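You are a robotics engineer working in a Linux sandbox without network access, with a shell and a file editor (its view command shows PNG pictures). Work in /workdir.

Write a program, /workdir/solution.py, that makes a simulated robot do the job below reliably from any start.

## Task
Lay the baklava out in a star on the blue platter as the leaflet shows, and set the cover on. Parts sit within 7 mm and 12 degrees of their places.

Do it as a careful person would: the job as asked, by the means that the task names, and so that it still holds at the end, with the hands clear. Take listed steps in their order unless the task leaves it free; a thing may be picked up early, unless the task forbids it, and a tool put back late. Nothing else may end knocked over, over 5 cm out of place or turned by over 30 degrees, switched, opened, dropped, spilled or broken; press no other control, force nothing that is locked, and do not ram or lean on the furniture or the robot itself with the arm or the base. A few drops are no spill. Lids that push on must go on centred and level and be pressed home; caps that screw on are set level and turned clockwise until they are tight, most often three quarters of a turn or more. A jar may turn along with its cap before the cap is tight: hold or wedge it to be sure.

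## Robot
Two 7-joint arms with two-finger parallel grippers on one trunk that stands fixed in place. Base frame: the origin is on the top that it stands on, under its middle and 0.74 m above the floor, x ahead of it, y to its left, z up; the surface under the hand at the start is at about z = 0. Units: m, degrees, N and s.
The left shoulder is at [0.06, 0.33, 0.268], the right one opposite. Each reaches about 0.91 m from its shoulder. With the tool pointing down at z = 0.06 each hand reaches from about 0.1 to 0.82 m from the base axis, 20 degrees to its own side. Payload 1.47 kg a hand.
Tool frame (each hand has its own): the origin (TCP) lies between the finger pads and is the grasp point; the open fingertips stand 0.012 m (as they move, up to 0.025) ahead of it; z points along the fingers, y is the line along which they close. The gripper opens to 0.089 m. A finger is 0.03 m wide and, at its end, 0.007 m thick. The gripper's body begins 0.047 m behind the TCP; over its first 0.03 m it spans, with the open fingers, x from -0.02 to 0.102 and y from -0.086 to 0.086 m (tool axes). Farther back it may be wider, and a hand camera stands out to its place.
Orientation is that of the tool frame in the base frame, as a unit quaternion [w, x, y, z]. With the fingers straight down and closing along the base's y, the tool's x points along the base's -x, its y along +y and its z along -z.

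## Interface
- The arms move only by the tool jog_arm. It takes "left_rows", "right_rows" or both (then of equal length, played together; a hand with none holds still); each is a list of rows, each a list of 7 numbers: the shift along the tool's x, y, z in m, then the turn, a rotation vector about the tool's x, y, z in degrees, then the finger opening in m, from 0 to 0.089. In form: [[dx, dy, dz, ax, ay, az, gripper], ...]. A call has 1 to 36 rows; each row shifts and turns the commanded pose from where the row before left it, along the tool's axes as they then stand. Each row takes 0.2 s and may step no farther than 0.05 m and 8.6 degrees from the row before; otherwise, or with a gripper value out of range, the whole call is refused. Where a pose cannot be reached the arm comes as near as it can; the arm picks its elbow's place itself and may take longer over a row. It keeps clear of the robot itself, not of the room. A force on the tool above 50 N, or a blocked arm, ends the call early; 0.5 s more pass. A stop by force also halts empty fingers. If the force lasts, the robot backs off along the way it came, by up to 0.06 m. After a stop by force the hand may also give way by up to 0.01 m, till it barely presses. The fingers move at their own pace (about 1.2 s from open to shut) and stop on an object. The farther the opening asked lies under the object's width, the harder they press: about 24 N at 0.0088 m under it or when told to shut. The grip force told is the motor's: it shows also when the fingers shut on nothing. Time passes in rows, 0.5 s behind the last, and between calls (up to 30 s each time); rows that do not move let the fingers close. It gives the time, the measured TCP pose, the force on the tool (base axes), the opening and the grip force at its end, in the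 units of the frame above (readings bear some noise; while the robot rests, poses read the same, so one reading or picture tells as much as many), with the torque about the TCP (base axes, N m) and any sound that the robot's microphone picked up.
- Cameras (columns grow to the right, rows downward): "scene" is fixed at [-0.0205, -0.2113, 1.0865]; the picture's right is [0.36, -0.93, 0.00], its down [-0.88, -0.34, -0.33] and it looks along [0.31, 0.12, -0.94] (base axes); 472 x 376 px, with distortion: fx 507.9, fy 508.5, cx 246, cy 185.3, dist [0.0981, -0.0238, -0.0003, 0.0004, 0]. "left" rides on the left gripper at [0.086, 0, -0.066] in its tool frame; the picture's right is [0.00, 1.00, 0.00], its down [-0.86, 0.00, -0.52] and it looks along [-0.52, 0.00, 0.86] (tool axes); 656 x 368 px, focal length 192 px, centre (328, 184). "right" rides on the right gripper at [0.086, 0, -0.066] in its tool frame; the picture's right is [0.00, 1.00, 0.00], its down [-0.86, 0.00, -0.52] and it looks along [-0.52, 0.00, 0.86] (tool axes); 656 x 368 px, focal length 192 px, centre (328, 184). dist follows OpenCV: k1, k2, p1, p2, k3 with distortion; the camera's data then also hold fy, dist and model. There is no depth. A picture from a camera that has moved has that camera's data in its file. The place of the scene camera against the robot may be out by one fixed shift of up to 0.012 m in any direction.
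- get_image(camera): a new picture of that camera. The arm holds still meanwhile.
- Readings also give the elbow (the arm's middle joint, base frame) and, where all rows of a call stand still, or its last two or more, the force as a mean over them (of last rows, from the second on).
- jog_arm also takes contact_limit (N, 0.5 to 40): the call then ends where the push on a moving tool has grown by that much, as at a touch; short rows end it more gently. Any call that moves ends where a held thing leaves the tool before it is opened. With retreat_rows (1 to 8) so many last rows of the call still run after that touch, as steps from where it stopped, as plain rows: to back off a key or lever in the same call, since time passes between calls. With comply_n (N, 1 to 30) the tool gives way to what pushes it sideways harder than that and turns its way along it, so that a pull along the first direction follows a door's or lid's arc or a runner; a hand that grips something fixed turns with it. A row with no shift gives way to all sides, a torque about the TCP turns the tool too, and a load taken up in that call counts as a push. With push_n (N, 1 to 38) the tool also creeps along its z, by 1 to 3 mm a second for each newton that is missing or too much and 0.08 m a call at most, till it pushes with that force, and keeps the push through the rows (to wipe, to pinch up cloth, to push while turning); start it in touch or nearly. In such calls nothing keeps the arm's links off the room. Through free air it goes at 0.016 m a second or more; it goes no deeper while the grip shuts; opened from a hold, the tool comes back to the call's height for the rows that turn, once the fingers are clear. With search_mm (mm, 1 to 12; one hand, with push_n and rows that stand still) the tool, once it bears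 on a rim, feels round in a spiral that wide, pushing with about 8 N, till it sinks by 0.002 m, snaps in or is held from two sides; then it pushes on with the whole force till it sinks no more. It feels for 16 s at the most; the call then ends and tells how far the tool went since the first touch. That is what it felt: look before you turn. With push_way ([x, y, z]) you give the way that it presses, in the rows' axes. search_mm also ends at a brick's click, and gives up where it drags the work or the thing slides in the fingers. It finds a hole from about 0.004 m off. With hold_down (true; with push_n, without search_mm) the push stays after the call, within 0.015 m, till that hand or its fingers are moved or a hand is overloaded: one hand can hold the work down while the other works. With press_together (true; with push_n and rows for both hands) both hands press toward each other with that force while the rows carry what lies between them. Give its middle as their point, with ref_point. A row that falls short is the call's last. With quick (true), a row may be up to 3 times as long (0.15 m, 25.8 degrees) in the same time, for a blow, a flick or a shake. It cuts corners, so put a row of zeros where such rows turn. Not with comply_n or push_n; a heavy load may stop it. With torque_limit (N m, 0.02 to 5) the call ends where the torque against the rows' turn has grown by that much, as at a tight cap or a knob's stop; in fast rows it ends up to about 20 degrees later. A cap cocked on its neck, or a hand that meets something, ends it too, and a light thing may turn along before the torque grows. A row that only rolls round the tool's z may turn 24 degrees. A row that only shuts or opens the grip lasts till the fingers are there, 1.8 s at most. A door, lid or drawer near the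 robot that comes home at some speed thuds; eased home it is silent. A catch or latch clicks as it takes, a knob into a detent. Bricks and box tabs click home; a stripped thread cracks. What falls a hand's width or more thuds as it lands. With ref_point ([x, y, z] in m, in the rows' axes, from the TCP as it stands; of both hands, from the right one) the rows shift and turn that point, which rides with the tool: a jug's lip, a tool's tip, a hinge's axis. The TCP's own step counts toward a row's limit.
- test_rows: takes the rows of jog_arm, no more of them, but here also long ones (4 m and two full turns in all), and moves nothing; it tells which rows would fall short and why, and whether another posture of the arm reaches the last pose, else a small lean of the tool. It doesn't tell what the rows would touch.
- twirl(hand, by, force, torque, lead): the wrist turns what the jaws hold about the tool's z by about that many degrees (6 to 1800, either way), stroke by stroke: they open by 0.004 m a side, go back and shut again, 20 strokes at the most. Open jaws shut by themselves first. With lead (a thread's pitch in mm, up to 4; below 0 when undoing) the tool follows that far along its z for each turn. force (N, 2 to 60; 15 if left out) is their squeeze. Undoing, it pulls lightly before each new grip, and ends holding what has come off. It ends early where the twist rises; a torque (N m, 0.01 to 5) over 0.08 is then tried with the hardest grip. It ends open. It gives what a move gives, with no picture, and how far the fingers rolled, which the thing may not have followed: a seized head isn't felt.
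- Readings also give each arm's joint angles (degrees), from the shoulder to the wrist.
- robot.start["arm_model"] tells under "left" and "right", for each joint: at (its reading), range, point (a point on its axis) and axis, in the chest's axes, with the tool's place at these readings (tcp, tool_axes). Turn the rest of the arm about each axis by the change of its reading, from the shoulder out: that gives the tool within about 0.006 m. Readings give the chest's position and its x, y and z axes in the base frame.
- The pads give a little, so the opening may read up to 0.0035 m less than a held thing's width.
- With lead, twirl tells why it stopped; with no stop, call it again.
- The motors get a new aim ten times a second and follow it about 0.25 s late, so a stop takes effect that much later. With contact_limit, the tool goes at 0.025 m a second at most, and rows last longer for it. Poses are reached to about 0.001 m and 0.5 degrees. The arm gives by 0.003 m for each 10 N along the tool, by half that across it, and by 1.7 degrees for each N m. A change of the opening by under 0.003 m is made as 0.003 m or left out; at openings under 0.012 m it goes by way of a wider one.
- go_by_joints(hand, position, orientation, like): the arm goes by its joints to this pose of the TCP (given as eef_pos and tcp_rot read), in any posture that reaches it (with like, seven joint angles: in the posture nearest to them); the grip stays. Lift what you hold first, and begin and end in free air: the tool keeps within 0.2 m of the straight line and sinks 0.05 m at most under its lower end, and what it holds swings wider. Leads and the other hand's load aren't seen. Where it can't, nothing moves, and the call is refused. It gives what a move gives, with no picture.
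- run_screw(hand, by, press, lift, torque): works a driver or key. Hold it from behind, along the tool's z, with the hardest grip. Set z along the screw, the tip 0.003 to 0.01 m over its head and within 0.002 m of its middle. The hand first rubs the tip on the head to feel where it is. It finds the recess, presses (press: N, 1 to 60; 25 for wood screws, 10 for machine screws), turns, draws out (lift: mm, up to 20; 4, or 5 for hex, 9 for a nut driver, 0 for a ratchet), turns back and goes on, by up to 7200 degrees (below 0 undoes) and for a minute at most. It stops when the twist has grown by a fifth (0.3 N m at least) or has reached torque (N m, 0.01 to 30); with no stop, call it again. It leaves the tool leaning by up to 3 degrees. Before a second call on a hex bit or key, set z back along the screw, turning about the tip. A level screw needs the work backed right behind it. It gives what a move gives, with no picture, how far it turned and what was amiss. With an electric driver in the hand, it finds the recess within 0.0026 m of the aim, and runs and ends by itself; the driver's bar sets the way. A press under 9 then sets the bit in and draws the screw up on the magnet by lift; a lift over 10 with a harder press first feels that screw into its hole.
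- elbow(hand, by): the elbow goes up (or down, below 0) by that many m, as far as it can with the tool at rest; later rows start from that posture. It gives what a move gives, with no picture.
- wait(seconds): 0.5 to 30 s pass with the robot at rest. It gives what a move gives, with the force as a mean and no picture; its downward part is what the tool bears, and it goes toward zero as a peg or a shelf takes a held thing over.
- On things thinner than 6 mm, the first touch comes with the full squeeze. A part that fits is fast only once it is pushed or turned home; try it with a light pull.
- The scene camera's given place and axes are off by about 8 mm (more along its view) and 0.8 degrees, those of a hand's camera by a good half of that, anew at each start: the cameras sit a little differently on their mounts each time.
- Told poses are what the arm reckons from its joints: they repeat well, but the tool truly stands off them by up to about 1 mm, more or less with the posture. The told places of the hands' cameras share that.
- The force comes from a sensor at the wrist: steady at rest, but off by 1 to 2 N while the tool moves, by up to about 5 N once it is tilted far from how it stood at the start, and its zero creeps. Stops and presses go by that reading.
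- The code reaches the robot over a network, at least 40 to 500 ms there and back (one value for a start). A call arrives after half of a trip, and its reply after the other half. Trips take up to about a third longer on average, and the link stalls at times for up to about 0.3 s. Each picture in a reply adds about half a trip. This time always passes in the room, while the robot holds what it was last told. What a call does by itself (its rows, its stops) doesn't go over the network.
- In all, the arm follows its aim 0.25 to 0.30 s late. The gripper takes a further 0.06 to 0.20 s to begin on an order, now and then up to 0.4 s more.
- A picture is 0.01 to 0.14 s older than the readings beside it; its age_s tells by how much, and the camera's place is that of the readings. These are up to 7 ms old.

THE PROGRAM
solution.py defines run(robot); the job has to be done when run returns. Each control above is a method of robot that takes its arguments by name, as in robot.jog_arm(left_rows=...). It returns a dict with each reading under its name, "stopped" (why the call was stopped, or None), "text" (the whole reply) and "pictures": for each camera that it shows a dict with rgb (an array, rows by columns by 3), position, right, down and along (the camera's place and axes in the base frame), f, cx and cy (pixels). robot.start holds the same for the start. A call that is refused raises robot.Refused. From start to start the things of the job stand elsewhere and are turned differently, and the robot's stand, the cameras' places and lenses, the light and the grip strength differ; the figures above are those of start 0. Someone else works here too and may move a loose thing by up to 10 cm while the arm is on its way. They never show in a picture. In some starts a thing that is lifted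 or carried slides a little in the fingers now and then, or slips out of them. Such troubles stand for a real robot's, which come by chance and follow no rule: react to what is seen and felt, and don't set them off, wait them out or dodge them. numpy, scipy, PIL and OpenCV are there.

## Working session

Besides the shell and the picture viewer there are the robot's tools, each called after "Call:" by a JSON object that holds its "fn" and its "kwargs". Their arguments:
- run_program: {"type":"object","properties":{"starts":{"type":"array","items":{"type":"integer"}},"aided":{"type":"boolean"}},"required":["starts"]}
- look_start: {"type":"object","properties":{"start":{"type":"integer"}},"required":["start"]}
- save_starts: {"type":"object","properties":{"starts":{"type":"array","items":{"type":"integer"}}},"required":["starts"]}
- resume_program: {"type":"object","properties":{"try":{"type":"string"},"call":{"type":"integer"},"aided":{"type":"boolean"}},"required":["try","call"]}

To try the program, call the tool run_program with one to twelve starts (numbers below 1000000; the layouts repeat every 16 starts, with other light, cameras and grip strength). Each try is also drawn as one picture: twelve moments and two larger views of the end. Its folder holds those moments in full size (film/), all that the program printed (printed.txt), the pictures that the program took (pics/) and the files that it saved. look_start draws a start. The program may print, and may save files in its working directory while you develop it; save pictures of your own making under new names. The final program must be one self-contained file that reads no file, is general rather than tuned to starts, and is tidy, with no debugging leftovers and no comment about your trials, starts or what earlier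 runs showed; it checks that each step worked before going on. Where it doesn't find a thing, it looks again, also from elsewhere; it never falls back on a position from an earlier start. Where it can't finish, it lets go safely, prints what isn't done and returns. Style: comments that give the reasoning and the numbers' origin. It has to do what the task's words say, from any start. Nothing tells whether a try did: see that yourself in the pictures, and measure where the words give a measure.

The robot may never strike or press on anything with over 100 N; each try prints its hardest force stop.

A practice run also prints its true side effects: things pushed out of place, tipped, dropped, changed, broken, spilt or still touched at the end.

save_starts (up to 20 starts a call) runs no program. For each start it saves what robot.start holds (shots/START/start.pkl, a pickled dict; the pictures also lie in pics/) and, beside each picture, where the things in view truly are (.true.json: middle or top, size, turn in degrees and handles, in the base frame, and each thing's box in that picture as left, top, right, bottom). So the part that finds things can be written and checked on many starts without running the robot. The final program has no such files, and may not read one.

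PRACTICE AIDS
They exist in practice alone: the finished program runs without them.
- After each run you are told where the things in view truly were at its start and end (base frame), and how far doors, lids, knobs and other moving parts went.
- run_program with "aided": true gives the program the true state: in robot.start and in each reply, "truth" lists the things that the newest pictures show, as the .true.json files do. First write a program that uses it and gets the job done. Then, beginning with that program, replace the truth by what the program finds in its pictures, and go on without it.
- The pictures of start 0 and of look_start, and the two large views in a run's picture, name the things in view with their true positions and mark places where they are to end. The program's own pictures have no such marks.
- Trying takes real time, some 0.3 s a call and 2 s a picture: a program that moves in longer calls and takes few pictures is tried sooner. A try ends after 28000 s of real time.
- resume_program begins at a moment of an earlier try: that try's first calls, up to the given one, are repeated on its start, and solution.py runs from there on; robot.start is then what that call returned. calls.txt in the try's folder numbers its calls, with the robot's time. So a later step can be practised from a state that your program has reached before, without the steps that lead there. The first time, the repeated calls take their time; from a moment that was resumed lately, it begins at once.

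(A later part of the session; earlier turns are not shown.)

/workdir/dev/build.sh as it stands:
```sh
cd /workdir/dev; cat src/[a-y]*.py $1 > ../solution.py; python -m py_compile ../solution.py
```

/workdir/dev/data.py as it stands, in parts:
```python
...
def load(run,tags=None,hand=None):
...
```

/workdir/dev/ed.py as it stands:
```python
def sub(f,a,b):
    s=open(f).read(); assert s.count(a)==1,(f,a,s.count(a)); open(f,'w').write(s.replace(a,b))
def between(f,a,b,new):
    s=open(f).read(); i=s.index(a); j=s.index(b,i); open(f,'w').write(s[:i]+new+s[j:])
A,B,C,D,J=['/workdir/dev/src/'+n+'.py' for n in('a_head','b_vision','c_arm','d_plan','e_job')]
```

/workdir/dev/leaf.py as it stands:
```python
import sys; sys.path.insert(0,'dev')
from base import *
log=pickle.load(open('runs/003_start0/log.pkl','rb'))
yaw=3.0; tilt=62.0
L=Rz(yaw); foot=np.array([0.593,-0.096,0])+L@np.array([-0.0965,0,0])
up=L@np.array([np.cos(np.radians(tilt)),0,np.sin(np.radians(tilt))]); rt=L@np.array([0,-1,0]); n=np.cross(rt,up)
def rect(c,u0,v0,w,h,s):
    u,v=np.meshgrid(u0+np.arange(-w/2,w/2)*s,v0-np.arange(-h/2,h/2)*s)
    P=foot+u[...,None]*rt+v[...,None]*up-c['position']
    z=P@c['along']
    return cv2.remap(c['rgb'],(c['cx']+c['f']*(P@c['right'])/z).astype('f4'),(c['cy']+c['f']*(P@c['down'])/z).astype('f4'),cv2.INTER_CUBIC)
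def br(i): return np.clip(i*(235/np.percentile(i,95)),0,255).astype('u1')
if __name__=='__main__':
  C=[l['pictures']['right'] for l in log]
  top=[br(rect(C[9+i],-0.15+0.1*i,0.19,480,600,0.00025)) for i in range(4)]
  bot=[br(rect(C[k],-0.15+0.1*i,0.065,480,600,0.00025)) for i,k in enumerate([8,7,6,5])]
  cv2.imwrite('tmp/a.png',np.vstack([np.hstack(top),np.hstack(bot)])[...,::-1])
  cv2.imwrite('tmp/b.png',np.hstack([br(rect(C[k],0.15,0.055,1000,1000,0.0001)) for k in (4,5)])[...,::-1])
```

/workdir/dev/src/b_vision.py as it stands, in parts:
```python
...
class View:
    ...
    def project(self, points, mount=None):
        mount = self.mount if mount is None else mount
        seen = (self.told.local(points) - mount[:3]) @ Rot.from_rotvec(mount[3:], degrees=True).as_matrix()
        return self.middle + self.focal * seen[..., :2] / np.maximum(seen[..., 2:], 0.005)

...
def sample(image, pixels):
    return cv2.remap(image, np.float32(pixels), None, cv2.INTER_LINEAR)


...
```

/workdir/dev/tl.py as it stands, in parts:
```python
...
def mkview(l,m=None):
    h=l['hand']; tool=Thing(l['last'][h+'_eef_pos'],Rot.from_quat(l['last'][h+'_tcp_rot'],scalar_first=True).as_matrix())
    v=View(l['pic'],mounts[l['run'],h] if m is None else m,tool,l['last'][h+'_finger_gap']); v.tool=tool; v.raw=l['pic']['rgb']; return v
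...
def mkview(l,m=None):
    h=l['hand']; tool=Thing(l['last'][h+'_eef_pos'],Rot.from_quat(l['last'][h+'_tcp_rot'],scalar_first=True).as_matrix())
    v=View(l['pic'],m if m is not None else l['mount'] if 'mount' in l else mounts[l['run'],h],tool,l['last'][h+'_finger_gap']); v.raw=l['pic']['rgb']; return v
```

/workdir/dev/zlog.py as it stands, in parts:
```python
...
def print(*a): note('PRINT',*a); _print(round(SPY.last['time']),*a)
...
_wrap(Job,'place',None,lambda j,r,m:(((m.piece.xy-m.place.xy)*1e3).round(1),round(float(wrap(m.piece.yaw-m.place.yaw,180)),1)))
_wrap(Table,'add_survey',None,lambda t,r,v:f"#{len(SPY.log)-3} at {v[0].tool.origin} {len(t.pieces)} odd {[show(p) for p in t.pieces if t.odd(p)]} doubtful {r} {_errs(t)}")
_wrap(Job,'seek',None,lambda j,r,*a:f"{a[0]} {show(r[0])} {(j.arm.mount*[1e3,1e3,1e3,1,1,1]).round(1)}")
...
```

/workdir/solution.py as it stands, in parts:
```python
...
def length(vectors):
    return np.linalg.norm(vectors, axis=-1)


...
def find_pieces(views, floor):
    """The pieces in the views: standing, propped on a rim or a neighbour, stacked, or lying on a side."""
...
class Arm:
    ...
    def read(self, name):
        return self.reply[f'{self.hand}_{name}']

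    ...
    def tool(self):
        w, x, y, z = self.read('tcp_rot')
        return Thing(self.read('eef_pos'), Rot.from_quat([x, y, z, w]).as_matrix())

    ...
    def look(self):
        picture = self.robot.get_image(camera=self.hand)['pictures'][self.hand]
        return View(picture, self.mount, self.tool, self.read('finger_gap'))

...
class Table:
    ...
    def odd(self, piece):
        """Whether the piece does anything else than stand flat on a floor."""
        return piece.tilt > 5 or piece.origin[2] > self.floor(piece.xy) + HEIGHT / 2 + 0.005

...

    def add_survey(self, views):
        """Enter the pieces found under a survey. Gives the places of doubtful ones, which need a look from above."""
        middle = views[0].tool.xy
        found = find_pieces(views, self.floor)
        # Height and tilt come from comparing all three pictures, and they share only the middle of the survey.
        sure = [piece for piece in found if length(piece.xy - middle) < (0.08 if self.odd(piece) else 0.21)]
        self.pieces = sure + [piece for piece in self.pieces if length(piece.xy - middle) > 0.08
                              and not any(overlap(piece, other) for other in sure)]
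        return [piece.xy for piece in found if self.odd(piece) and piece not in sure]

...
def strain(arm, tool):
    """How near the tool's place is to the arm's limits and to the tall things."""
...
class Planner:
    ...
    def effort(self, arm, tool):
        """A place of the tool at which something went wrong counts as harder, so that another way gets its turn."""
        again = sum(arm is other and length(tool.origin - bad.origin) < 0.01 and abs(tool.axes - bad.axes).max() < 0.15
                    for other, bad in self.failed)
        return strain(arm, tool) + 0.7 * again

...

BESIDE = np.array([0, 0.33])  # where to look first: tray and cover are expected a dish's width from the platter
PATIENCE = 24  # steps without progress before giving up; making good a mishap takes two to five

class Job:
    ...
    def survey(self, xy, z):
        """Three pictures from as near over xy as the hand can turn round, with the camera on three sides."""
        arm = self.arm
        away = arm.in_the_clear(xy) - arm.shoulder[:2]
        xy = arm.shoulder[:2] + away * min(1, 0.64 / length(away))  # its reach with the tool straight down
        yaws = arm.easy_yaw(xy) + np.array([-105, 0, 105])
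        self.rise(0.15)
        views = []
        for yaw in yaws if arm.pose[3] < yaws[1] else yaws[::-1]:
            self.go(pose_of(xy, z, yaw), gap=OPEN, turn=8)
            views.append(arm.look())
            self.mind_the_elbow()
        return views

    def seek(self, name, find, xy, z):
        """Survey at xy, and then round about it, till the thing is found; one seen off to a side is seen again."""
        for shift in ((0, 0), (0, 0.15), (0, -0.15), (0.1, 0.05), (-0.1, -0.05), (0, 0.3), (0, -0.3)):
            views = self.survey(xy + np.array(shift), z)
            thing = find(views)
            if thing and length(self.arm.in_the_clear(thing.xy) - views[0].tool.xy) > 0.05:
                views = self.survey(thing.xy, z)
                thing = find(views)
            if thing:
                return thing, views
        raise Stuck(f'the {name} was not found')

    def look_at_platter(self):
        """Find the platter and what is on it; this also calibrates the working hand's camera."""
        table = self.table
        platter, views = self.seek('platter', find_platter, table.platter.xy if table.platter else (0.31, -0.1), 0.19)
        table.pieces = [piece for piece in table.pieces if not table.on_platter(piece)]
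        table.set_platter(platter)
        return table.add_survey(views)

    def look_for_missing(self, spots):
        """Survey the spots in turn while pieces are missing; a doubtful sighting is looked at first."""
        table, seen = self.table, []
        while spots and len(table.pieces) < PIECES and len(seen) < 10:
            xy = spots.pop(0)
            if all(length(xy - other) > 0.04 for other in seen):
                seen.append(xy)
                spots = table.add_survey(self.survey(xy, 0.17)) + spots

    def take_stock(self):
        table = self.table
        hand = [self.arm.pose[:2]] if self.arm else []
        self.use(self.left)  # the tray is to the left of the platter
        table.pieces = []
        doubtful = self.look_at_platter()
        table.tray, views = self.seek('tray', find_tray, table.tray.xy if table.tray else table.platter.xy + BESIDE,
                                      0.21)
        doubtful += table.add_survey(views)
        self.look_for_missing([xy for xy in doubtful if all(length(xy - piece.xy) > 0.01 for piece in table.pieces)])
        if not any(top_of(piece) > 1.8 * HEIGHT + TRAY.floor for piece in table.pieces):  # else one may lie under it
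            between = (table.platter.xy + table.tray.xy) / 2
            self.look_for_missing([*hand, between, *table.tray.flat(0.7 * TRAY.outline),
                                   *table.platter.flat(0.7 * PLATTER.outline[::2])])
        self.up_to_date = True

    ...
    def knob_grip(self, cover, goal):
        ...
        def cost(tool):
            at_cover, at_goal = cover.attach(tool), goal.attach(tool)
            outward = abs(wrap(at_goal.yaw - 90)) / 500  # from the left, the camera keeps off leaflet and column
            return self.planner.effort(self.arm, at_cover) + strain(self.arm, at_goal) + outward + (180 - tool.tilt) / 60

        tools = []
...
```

View /workdir/tmp/a.png

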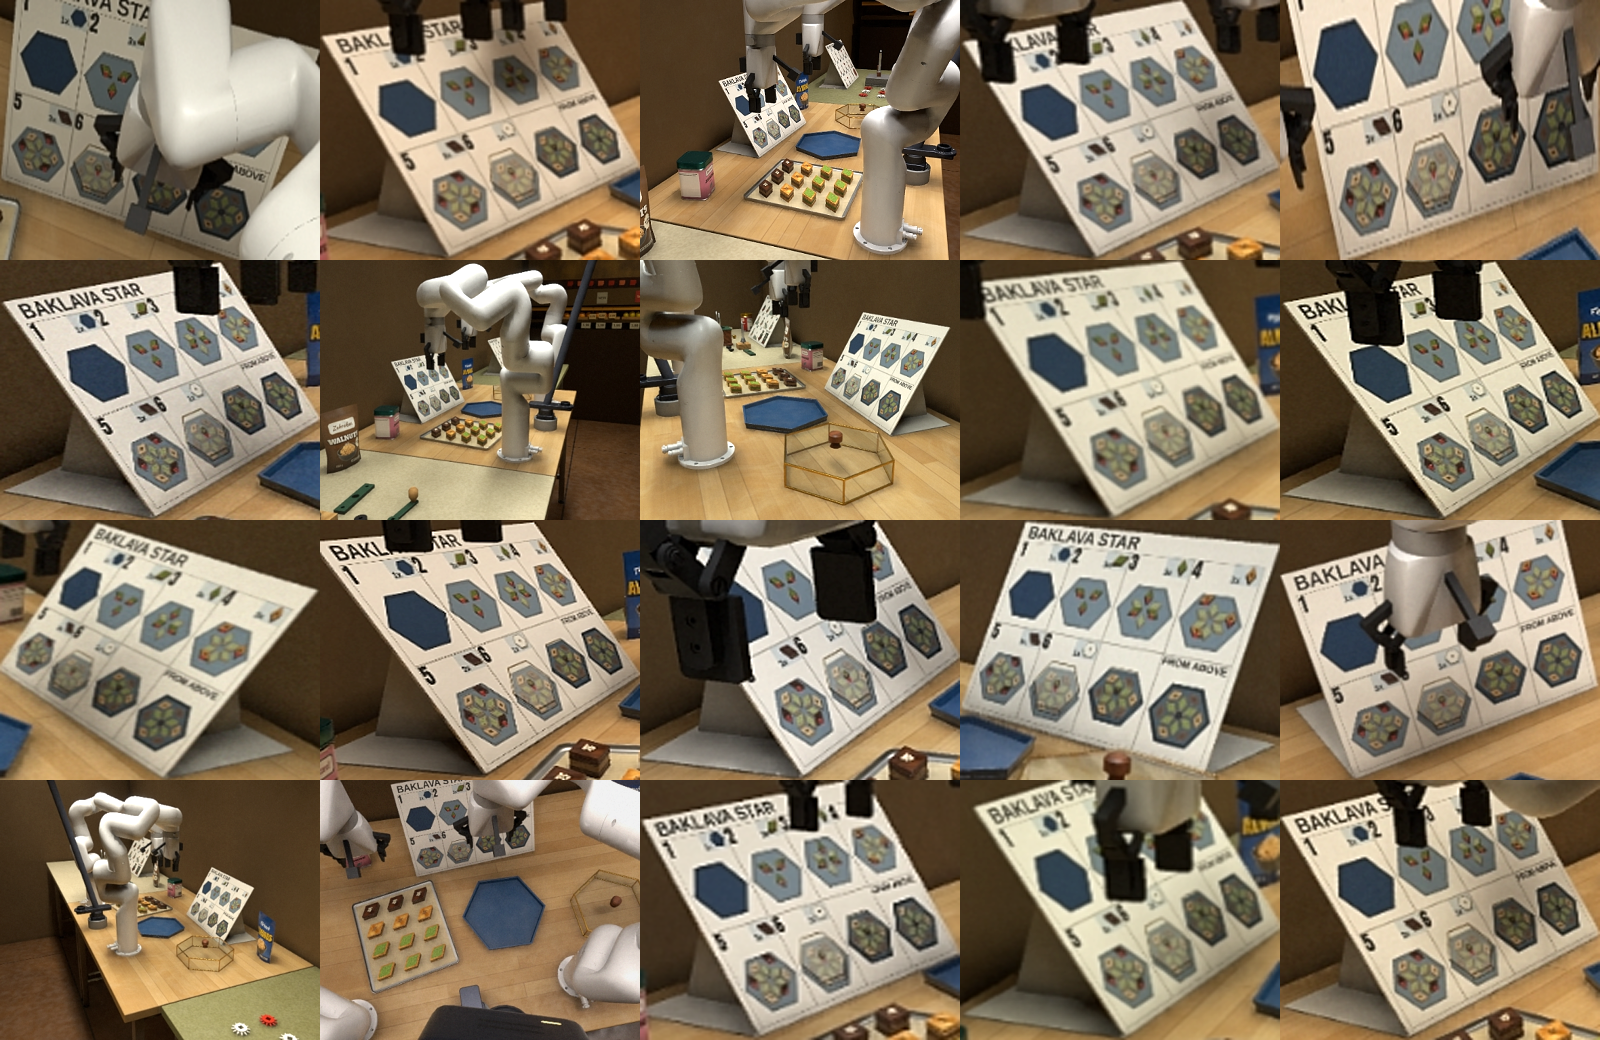

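```bash
cd /workdir; python dev/leaf.py; cd dev; cat tl.py | head -30; cat > t26.py <<'EOF'
from tl import *
log=load('028_start15')
L=[l for l in log if l['hand']=='right' and l['tag']=='survey'][:3]
V=[mkview(l) for l in L]
c=np.array([0.287,-0.161]); s=0.0005
u,v=np.meshgrid(np.arange(-300,300)*s,np.arange(-300,300)*s)
g=np.dstack([c[0]-v,c[1]-u,0*u+0.032])
ims=[sample(w.rgb,w.project(g)) for w in V]
top=np.hstack(ims); top=np.clip(top*235/np.percentile(top,98),0,255).astype('u1')[...,::-1]
a=cv2.imread('/workdir/tmp/a.png'); a=cv2.resize(a,(1800,1125))
cv2.imwrite('/workdir/tmp/c.png',cv2.resize(np.vstack([a,top]),None,fx=0.75,fy=0.75,interpolation=cv2.INTER_AREA))
EOF
python t26.py
```

```text
from data import *
import glob
for _f in sorted(glob.glob('/workdir/dev/src/[a-y]*.py')): exec(compile(open(_f).read(),_f,'exec'))
mounts=pickle.load(open('/workdir/dev/mounts.pkl','rb'))
def mkview(l,m=None):
    h=l['hand']; tool=Thing(l['last'][h+'_eef_pos'],Rot.from_quat(l['last'][h+'_tcp_rot'],scalar_first=True).as_matrix())
    v=View(l['pic'],mounts[l['run'],h] if m is None else m,tool,l['last'][h+'_finger_gap']); v.tool=tool; v.raw=l['pic']['rgb']; return v
def tpieces(T): return [standing(t['centre'][:2],t['foot_top_z'][0]+HEIGHT/2,t['yaw'],t['name'].split()[0]) for t in T if t['name'].endswith('baklava')]
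def draw(v,things,k=1,centre=None,size=280,cols=((255,0,0),(0,255,255),(255,255,0)),lines=None):
    if centre is None: M=np.array([[k,0,0.5*k-.5],[0,k,0.5*k-.5]],float); sz=(int(656*k),int(368*k))
    else: c=v.project(centre); M=np.array([[k,0,size/2-k*c[0]],[0,k,size/2-k*c[1]]]); sz=(size,size)
    im=cv2.warpAffine(v.raw,M,sz,flags=cv2.INTER_CUBIC); im=np.clip(im*1.35,0,255).astype(np.uint8)
    for group,col in zip(things,cols):
        for t in group:
            P,_=lines(t,v) if lines else outline(t,v,())
            for q in v.project(P): cv2.circle(im,tuple(np.round(M@np.r_[q,1]).astype(int)),1 if k>1 else 0,col,-1)
    return im
def mkview(l,m=None):
    h=l['hand']; tool=Thing(l['last'][h+'_eef_pos'],Rot.from_quat(l['last'][h+'_tcp_rot'],scalar_first=True).as_matrix())
    v=View(l['pic'],m if m is not None else l['mount'] if 'mount' in l else mounts[l['run'],h],tool,l['last'][h+'_finger_gap']); v.raw=l['pic']['rgb']; return v
```

View /workdir/tmp/c.png

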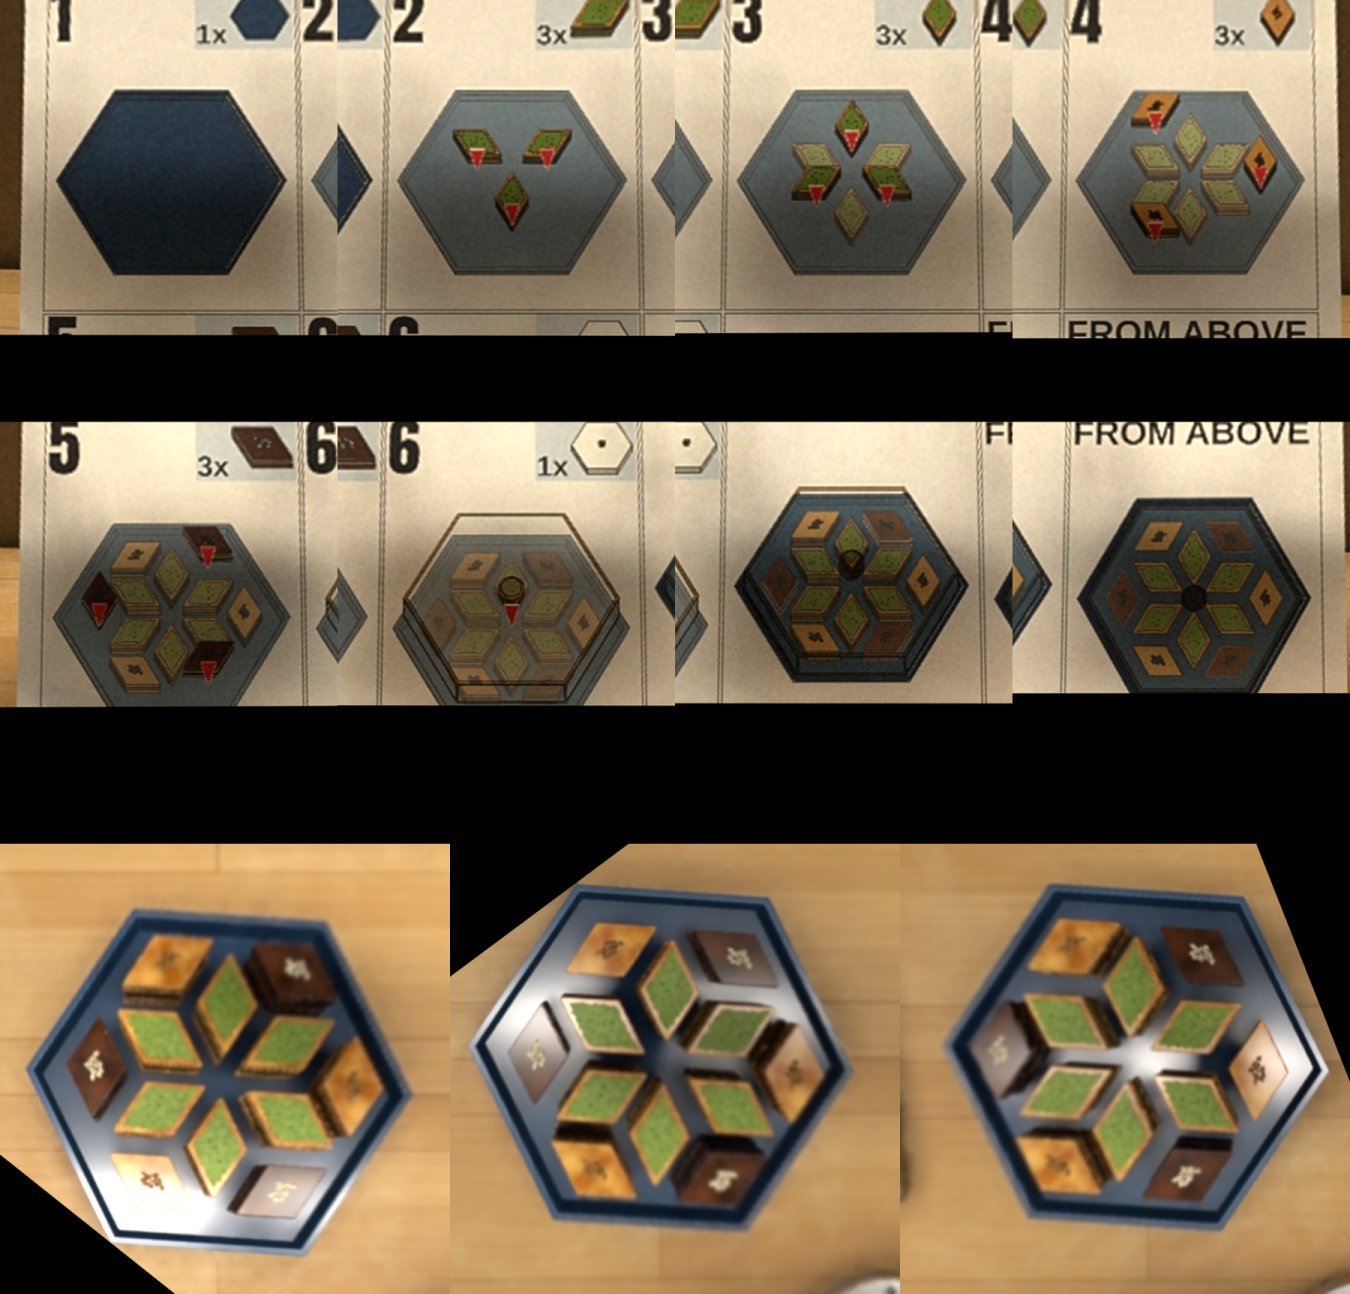

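```bash
cd /workdir/dev; cat > e11.py <<'EOF'
from ed import *
between(D,"    def add_survey(self, views):","        self.pieces = sure +",'''    def add_survey(self, views, aim):
        """Enter the pieces found by a survey of aim. Gives the places of doubtful ones, which need a nearer look."""
        middle = views[0].tool.xy
        found = find_pieces(views, self.floor)
        # Height and tilt come from comparing all three pictures, and they share only the middle of the survey. What
        # lies at the aim has been seen from as near as the hand gets.
        sure = [piece for piece in found if length(piece.xy - aim) < 0.015
                or length(piece.xy - middle) < (0.08 if self.odd(piece) else 0.21)]
''')
sub(J,"return table.add_survey(views)","return table.add_survey(views, platter.xy)")
sub(J,"table.add_survey(self.survey(xy, 0.17)) + spots","table.add_survey(self.survey(xy, 0.17), xy) + spots")
sub(J,"doubtful += table.add_survey(views)","doubtful += table.add_survey(views, table.tray.xy)")
sub(J,"BESIDE = np.array([0, 0.33])  # where to look first: tray and cover are expected a dish's width from the platter\n",
"# Where the searches begin: for the platter in both arms' reach, for tray and cover a dish's width to its sides.\nAHEAD, BESIDE = np.array([0.31, -0.1]), np.array([0, 0.33])\n")
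sub(J,"else (0.31, -0.1), 0.19)","else AHEAD, 0.19)")
sub(J,"self.survey(xy + np.array(shift), z)","self.survey(xy + shift, z)")
sub(J,"""            return self.planner.effort(self.arm, at_cover) + strain(self.arm, at_goal) + outward + (180 - tool.tilt) / 60
""","""            leaning = (180 - tool.tilt) / 60
            return self.planner.effort(self.arm, at_cover) + strain(self.arm, at_goal) + outward + leaning
""")
sub(J,'''        """Three pictures from as near over xy as the hand can turn round, with the camera on three sides."""
''','''        """Three pictures from as near over xy as the hand can turn round, with the camera on three sides.

        The height z is the least at which the thing sought fits into them, as a pixel is over 1 mm wide already.
        """
''')
sub('/workdir/dev/zlog.py',"lambda t,r,v:f\"#{len(SPY.log)-3}","lambda t,r,v,a:f\"#{len(SPY.log)-3}")
EOF
python e11.py; sh build.sh; cd ..; awk 'length>120{print FILENAME": "FNR}' solution.py; python -m pyflakes solution.py 2>&1 | head; python -m pycodestyle --max-line-length=120 solution.py 2>&1 | head; python - <<'EOF'
import ast,re,collections
s=open('/workdir/solution.py').read(); t=ast.parse(s)
names=set()
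for n in ast.walk(t):
    if isinstance(n,(ast.FunctionDef,ast.ClassDef)): names.add(n.name)
    if isinstance(n,ast.Name) and isinstance(n.ctx,ast.Store): names.add(n.id)
    if isinstance(n,ast.Attribute) and isinstance(n.ctx,ast.Store): names.add(n.attr)
    if isinstance(n,ast.alias): names.add(n.asname or n.name)
used=collections.Counter([n.id for n in ast.walk(t) if isinstance(n,ast.Name) and isinstance(n.ctx,ast.Load)]+[n.attr for n in ast.walk(t) if isinstance(n,ast.Attribute) and isinstance(n.ctx,ast.Load)])
print([n for n in names if not used[n]])
EOF
wc solution.py; grep -n -B3 -A3 '^# -----' solution.py | head -90
```

```text
python3.13: No module named pyflakes
python3.13: No module named pycodestyle
['__init__', 'run', '_']
 1330  8277 66514 solution.py
16-from scipy.spatial import ConvexHull
17-from scipy.spatial.transform import Rotation as Rot
18-
19:# ---------------------------------------------------------------------------------------------------- geometry
20-
21-UP = np.array([0.0, 0.0, 1.0])
22-
--
129-    return Thing([*xy, z], turned('z', yaw), kind)
130-
131-
132:# ------------------------------------------------------------------------------- the things' shapes, as measured
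133-
134-# A piece is a 60 degree rhombus that narrows a little downward. Its origin is its middle, x its long diagonal.
135-KINDS = ('pistachio', 'walnut', 'chocolate')
--
157-           ('walnut', 0.084, 0, 90), ('chocolate', 0.084, 60, 90))
158-PIECES = 3 * len(LEAFLET)
159-
160:# ------------------------------------------------------------------------------------------------------ seeing
161-
162-# Steps in which a shape is moved to fit it. Each moves a piece's corners by about 1 mm, which is about a pixel.
163-ANY_WAY = np.diag([0.001, 0.001, 0.001, 2.5, 2.5, 2.5])
--
500-    cover, score = max(fits, key=lambda one: one[1], default=(None, 0))
501-    return cover if score > THERE else None
502-
503:# ------------------------------------------------------------------------------------------------------ an arm
504-
505-SIDE = {'left': 1, 'right': -1}
506-SHOULDER = {'left': np.array([0.06, 0.33, 0.268]), 'right': np.array([0.06, -0.33, 0.268])}  # each on a column
--
634-        picture = self.robot.get_image(camera=self.hand)['pictures'][self.hand]
635-        return View(picture, self.mount, self.tool, self.read('finger_gap'))
636-
637:# ---------------------------------------------------------------------------------------- the plan of the table
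638-
639-class Upset(Exception):
640-    """Something is not as planned: free the hand, look the table over and go on."""
--
810-                   and any(outside(around(footprint(piece), 5)[0], footprint(other)).min() < 0.013 for piece in group)]
811-
812-
813:# ----------------------------------------------------------------------------------------------- choosing a move
814-
815-# tool is the tool's place in the piece's frame; sink is how far the fingertips go down past the piece's top.
816-Grip = namedtuple('Grip', 'tool width sink cost')
--
915-                best, least = move, cost
916-        return best
917-
918:# ----------------------------------------------------------------------------------------------------- the job
919-
920-# Where the searches begin: for the platter in both arms' reach, for tray and cover a dish's width to its sides.
921-AHEAD, BESIDE = np.array([0.31, -0.1]), np.array([0, 0.33])
```

```bash
cd /workdir/dev; for f in c_arm d_plan e_job; do sed -i '1s/^/\n/' src/$f.py; done; sh build.sh; ls ../runs/029_start15 ../runs/029_start15/film; ls ../runs/029_start15/pics | tail -5; grep -rl "platter cover" ../runs/029_start15 | head -3; md5sum ../solution.py
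```

```text
../runs/029_start15:
calls.txt
film
film.png
log.pkl
notes.txt
pics
printed.txt
solution.py

../runs/029_start15/film:
00_0s.png
01_30s.png
02_59s.png
03_93s.png
04_118s.png
05_148s.png
06_184s.png
07_231s.png
08_288s.png
09_406s.png
10_501s.png
11_608s.png
409_right.png
411_right.json
411_right.png
413_right.json
413_right.png
../runs/029_start15/log.pkl
2b44909bdddd8994ce2006b3b36c6202  ../solution.py
```

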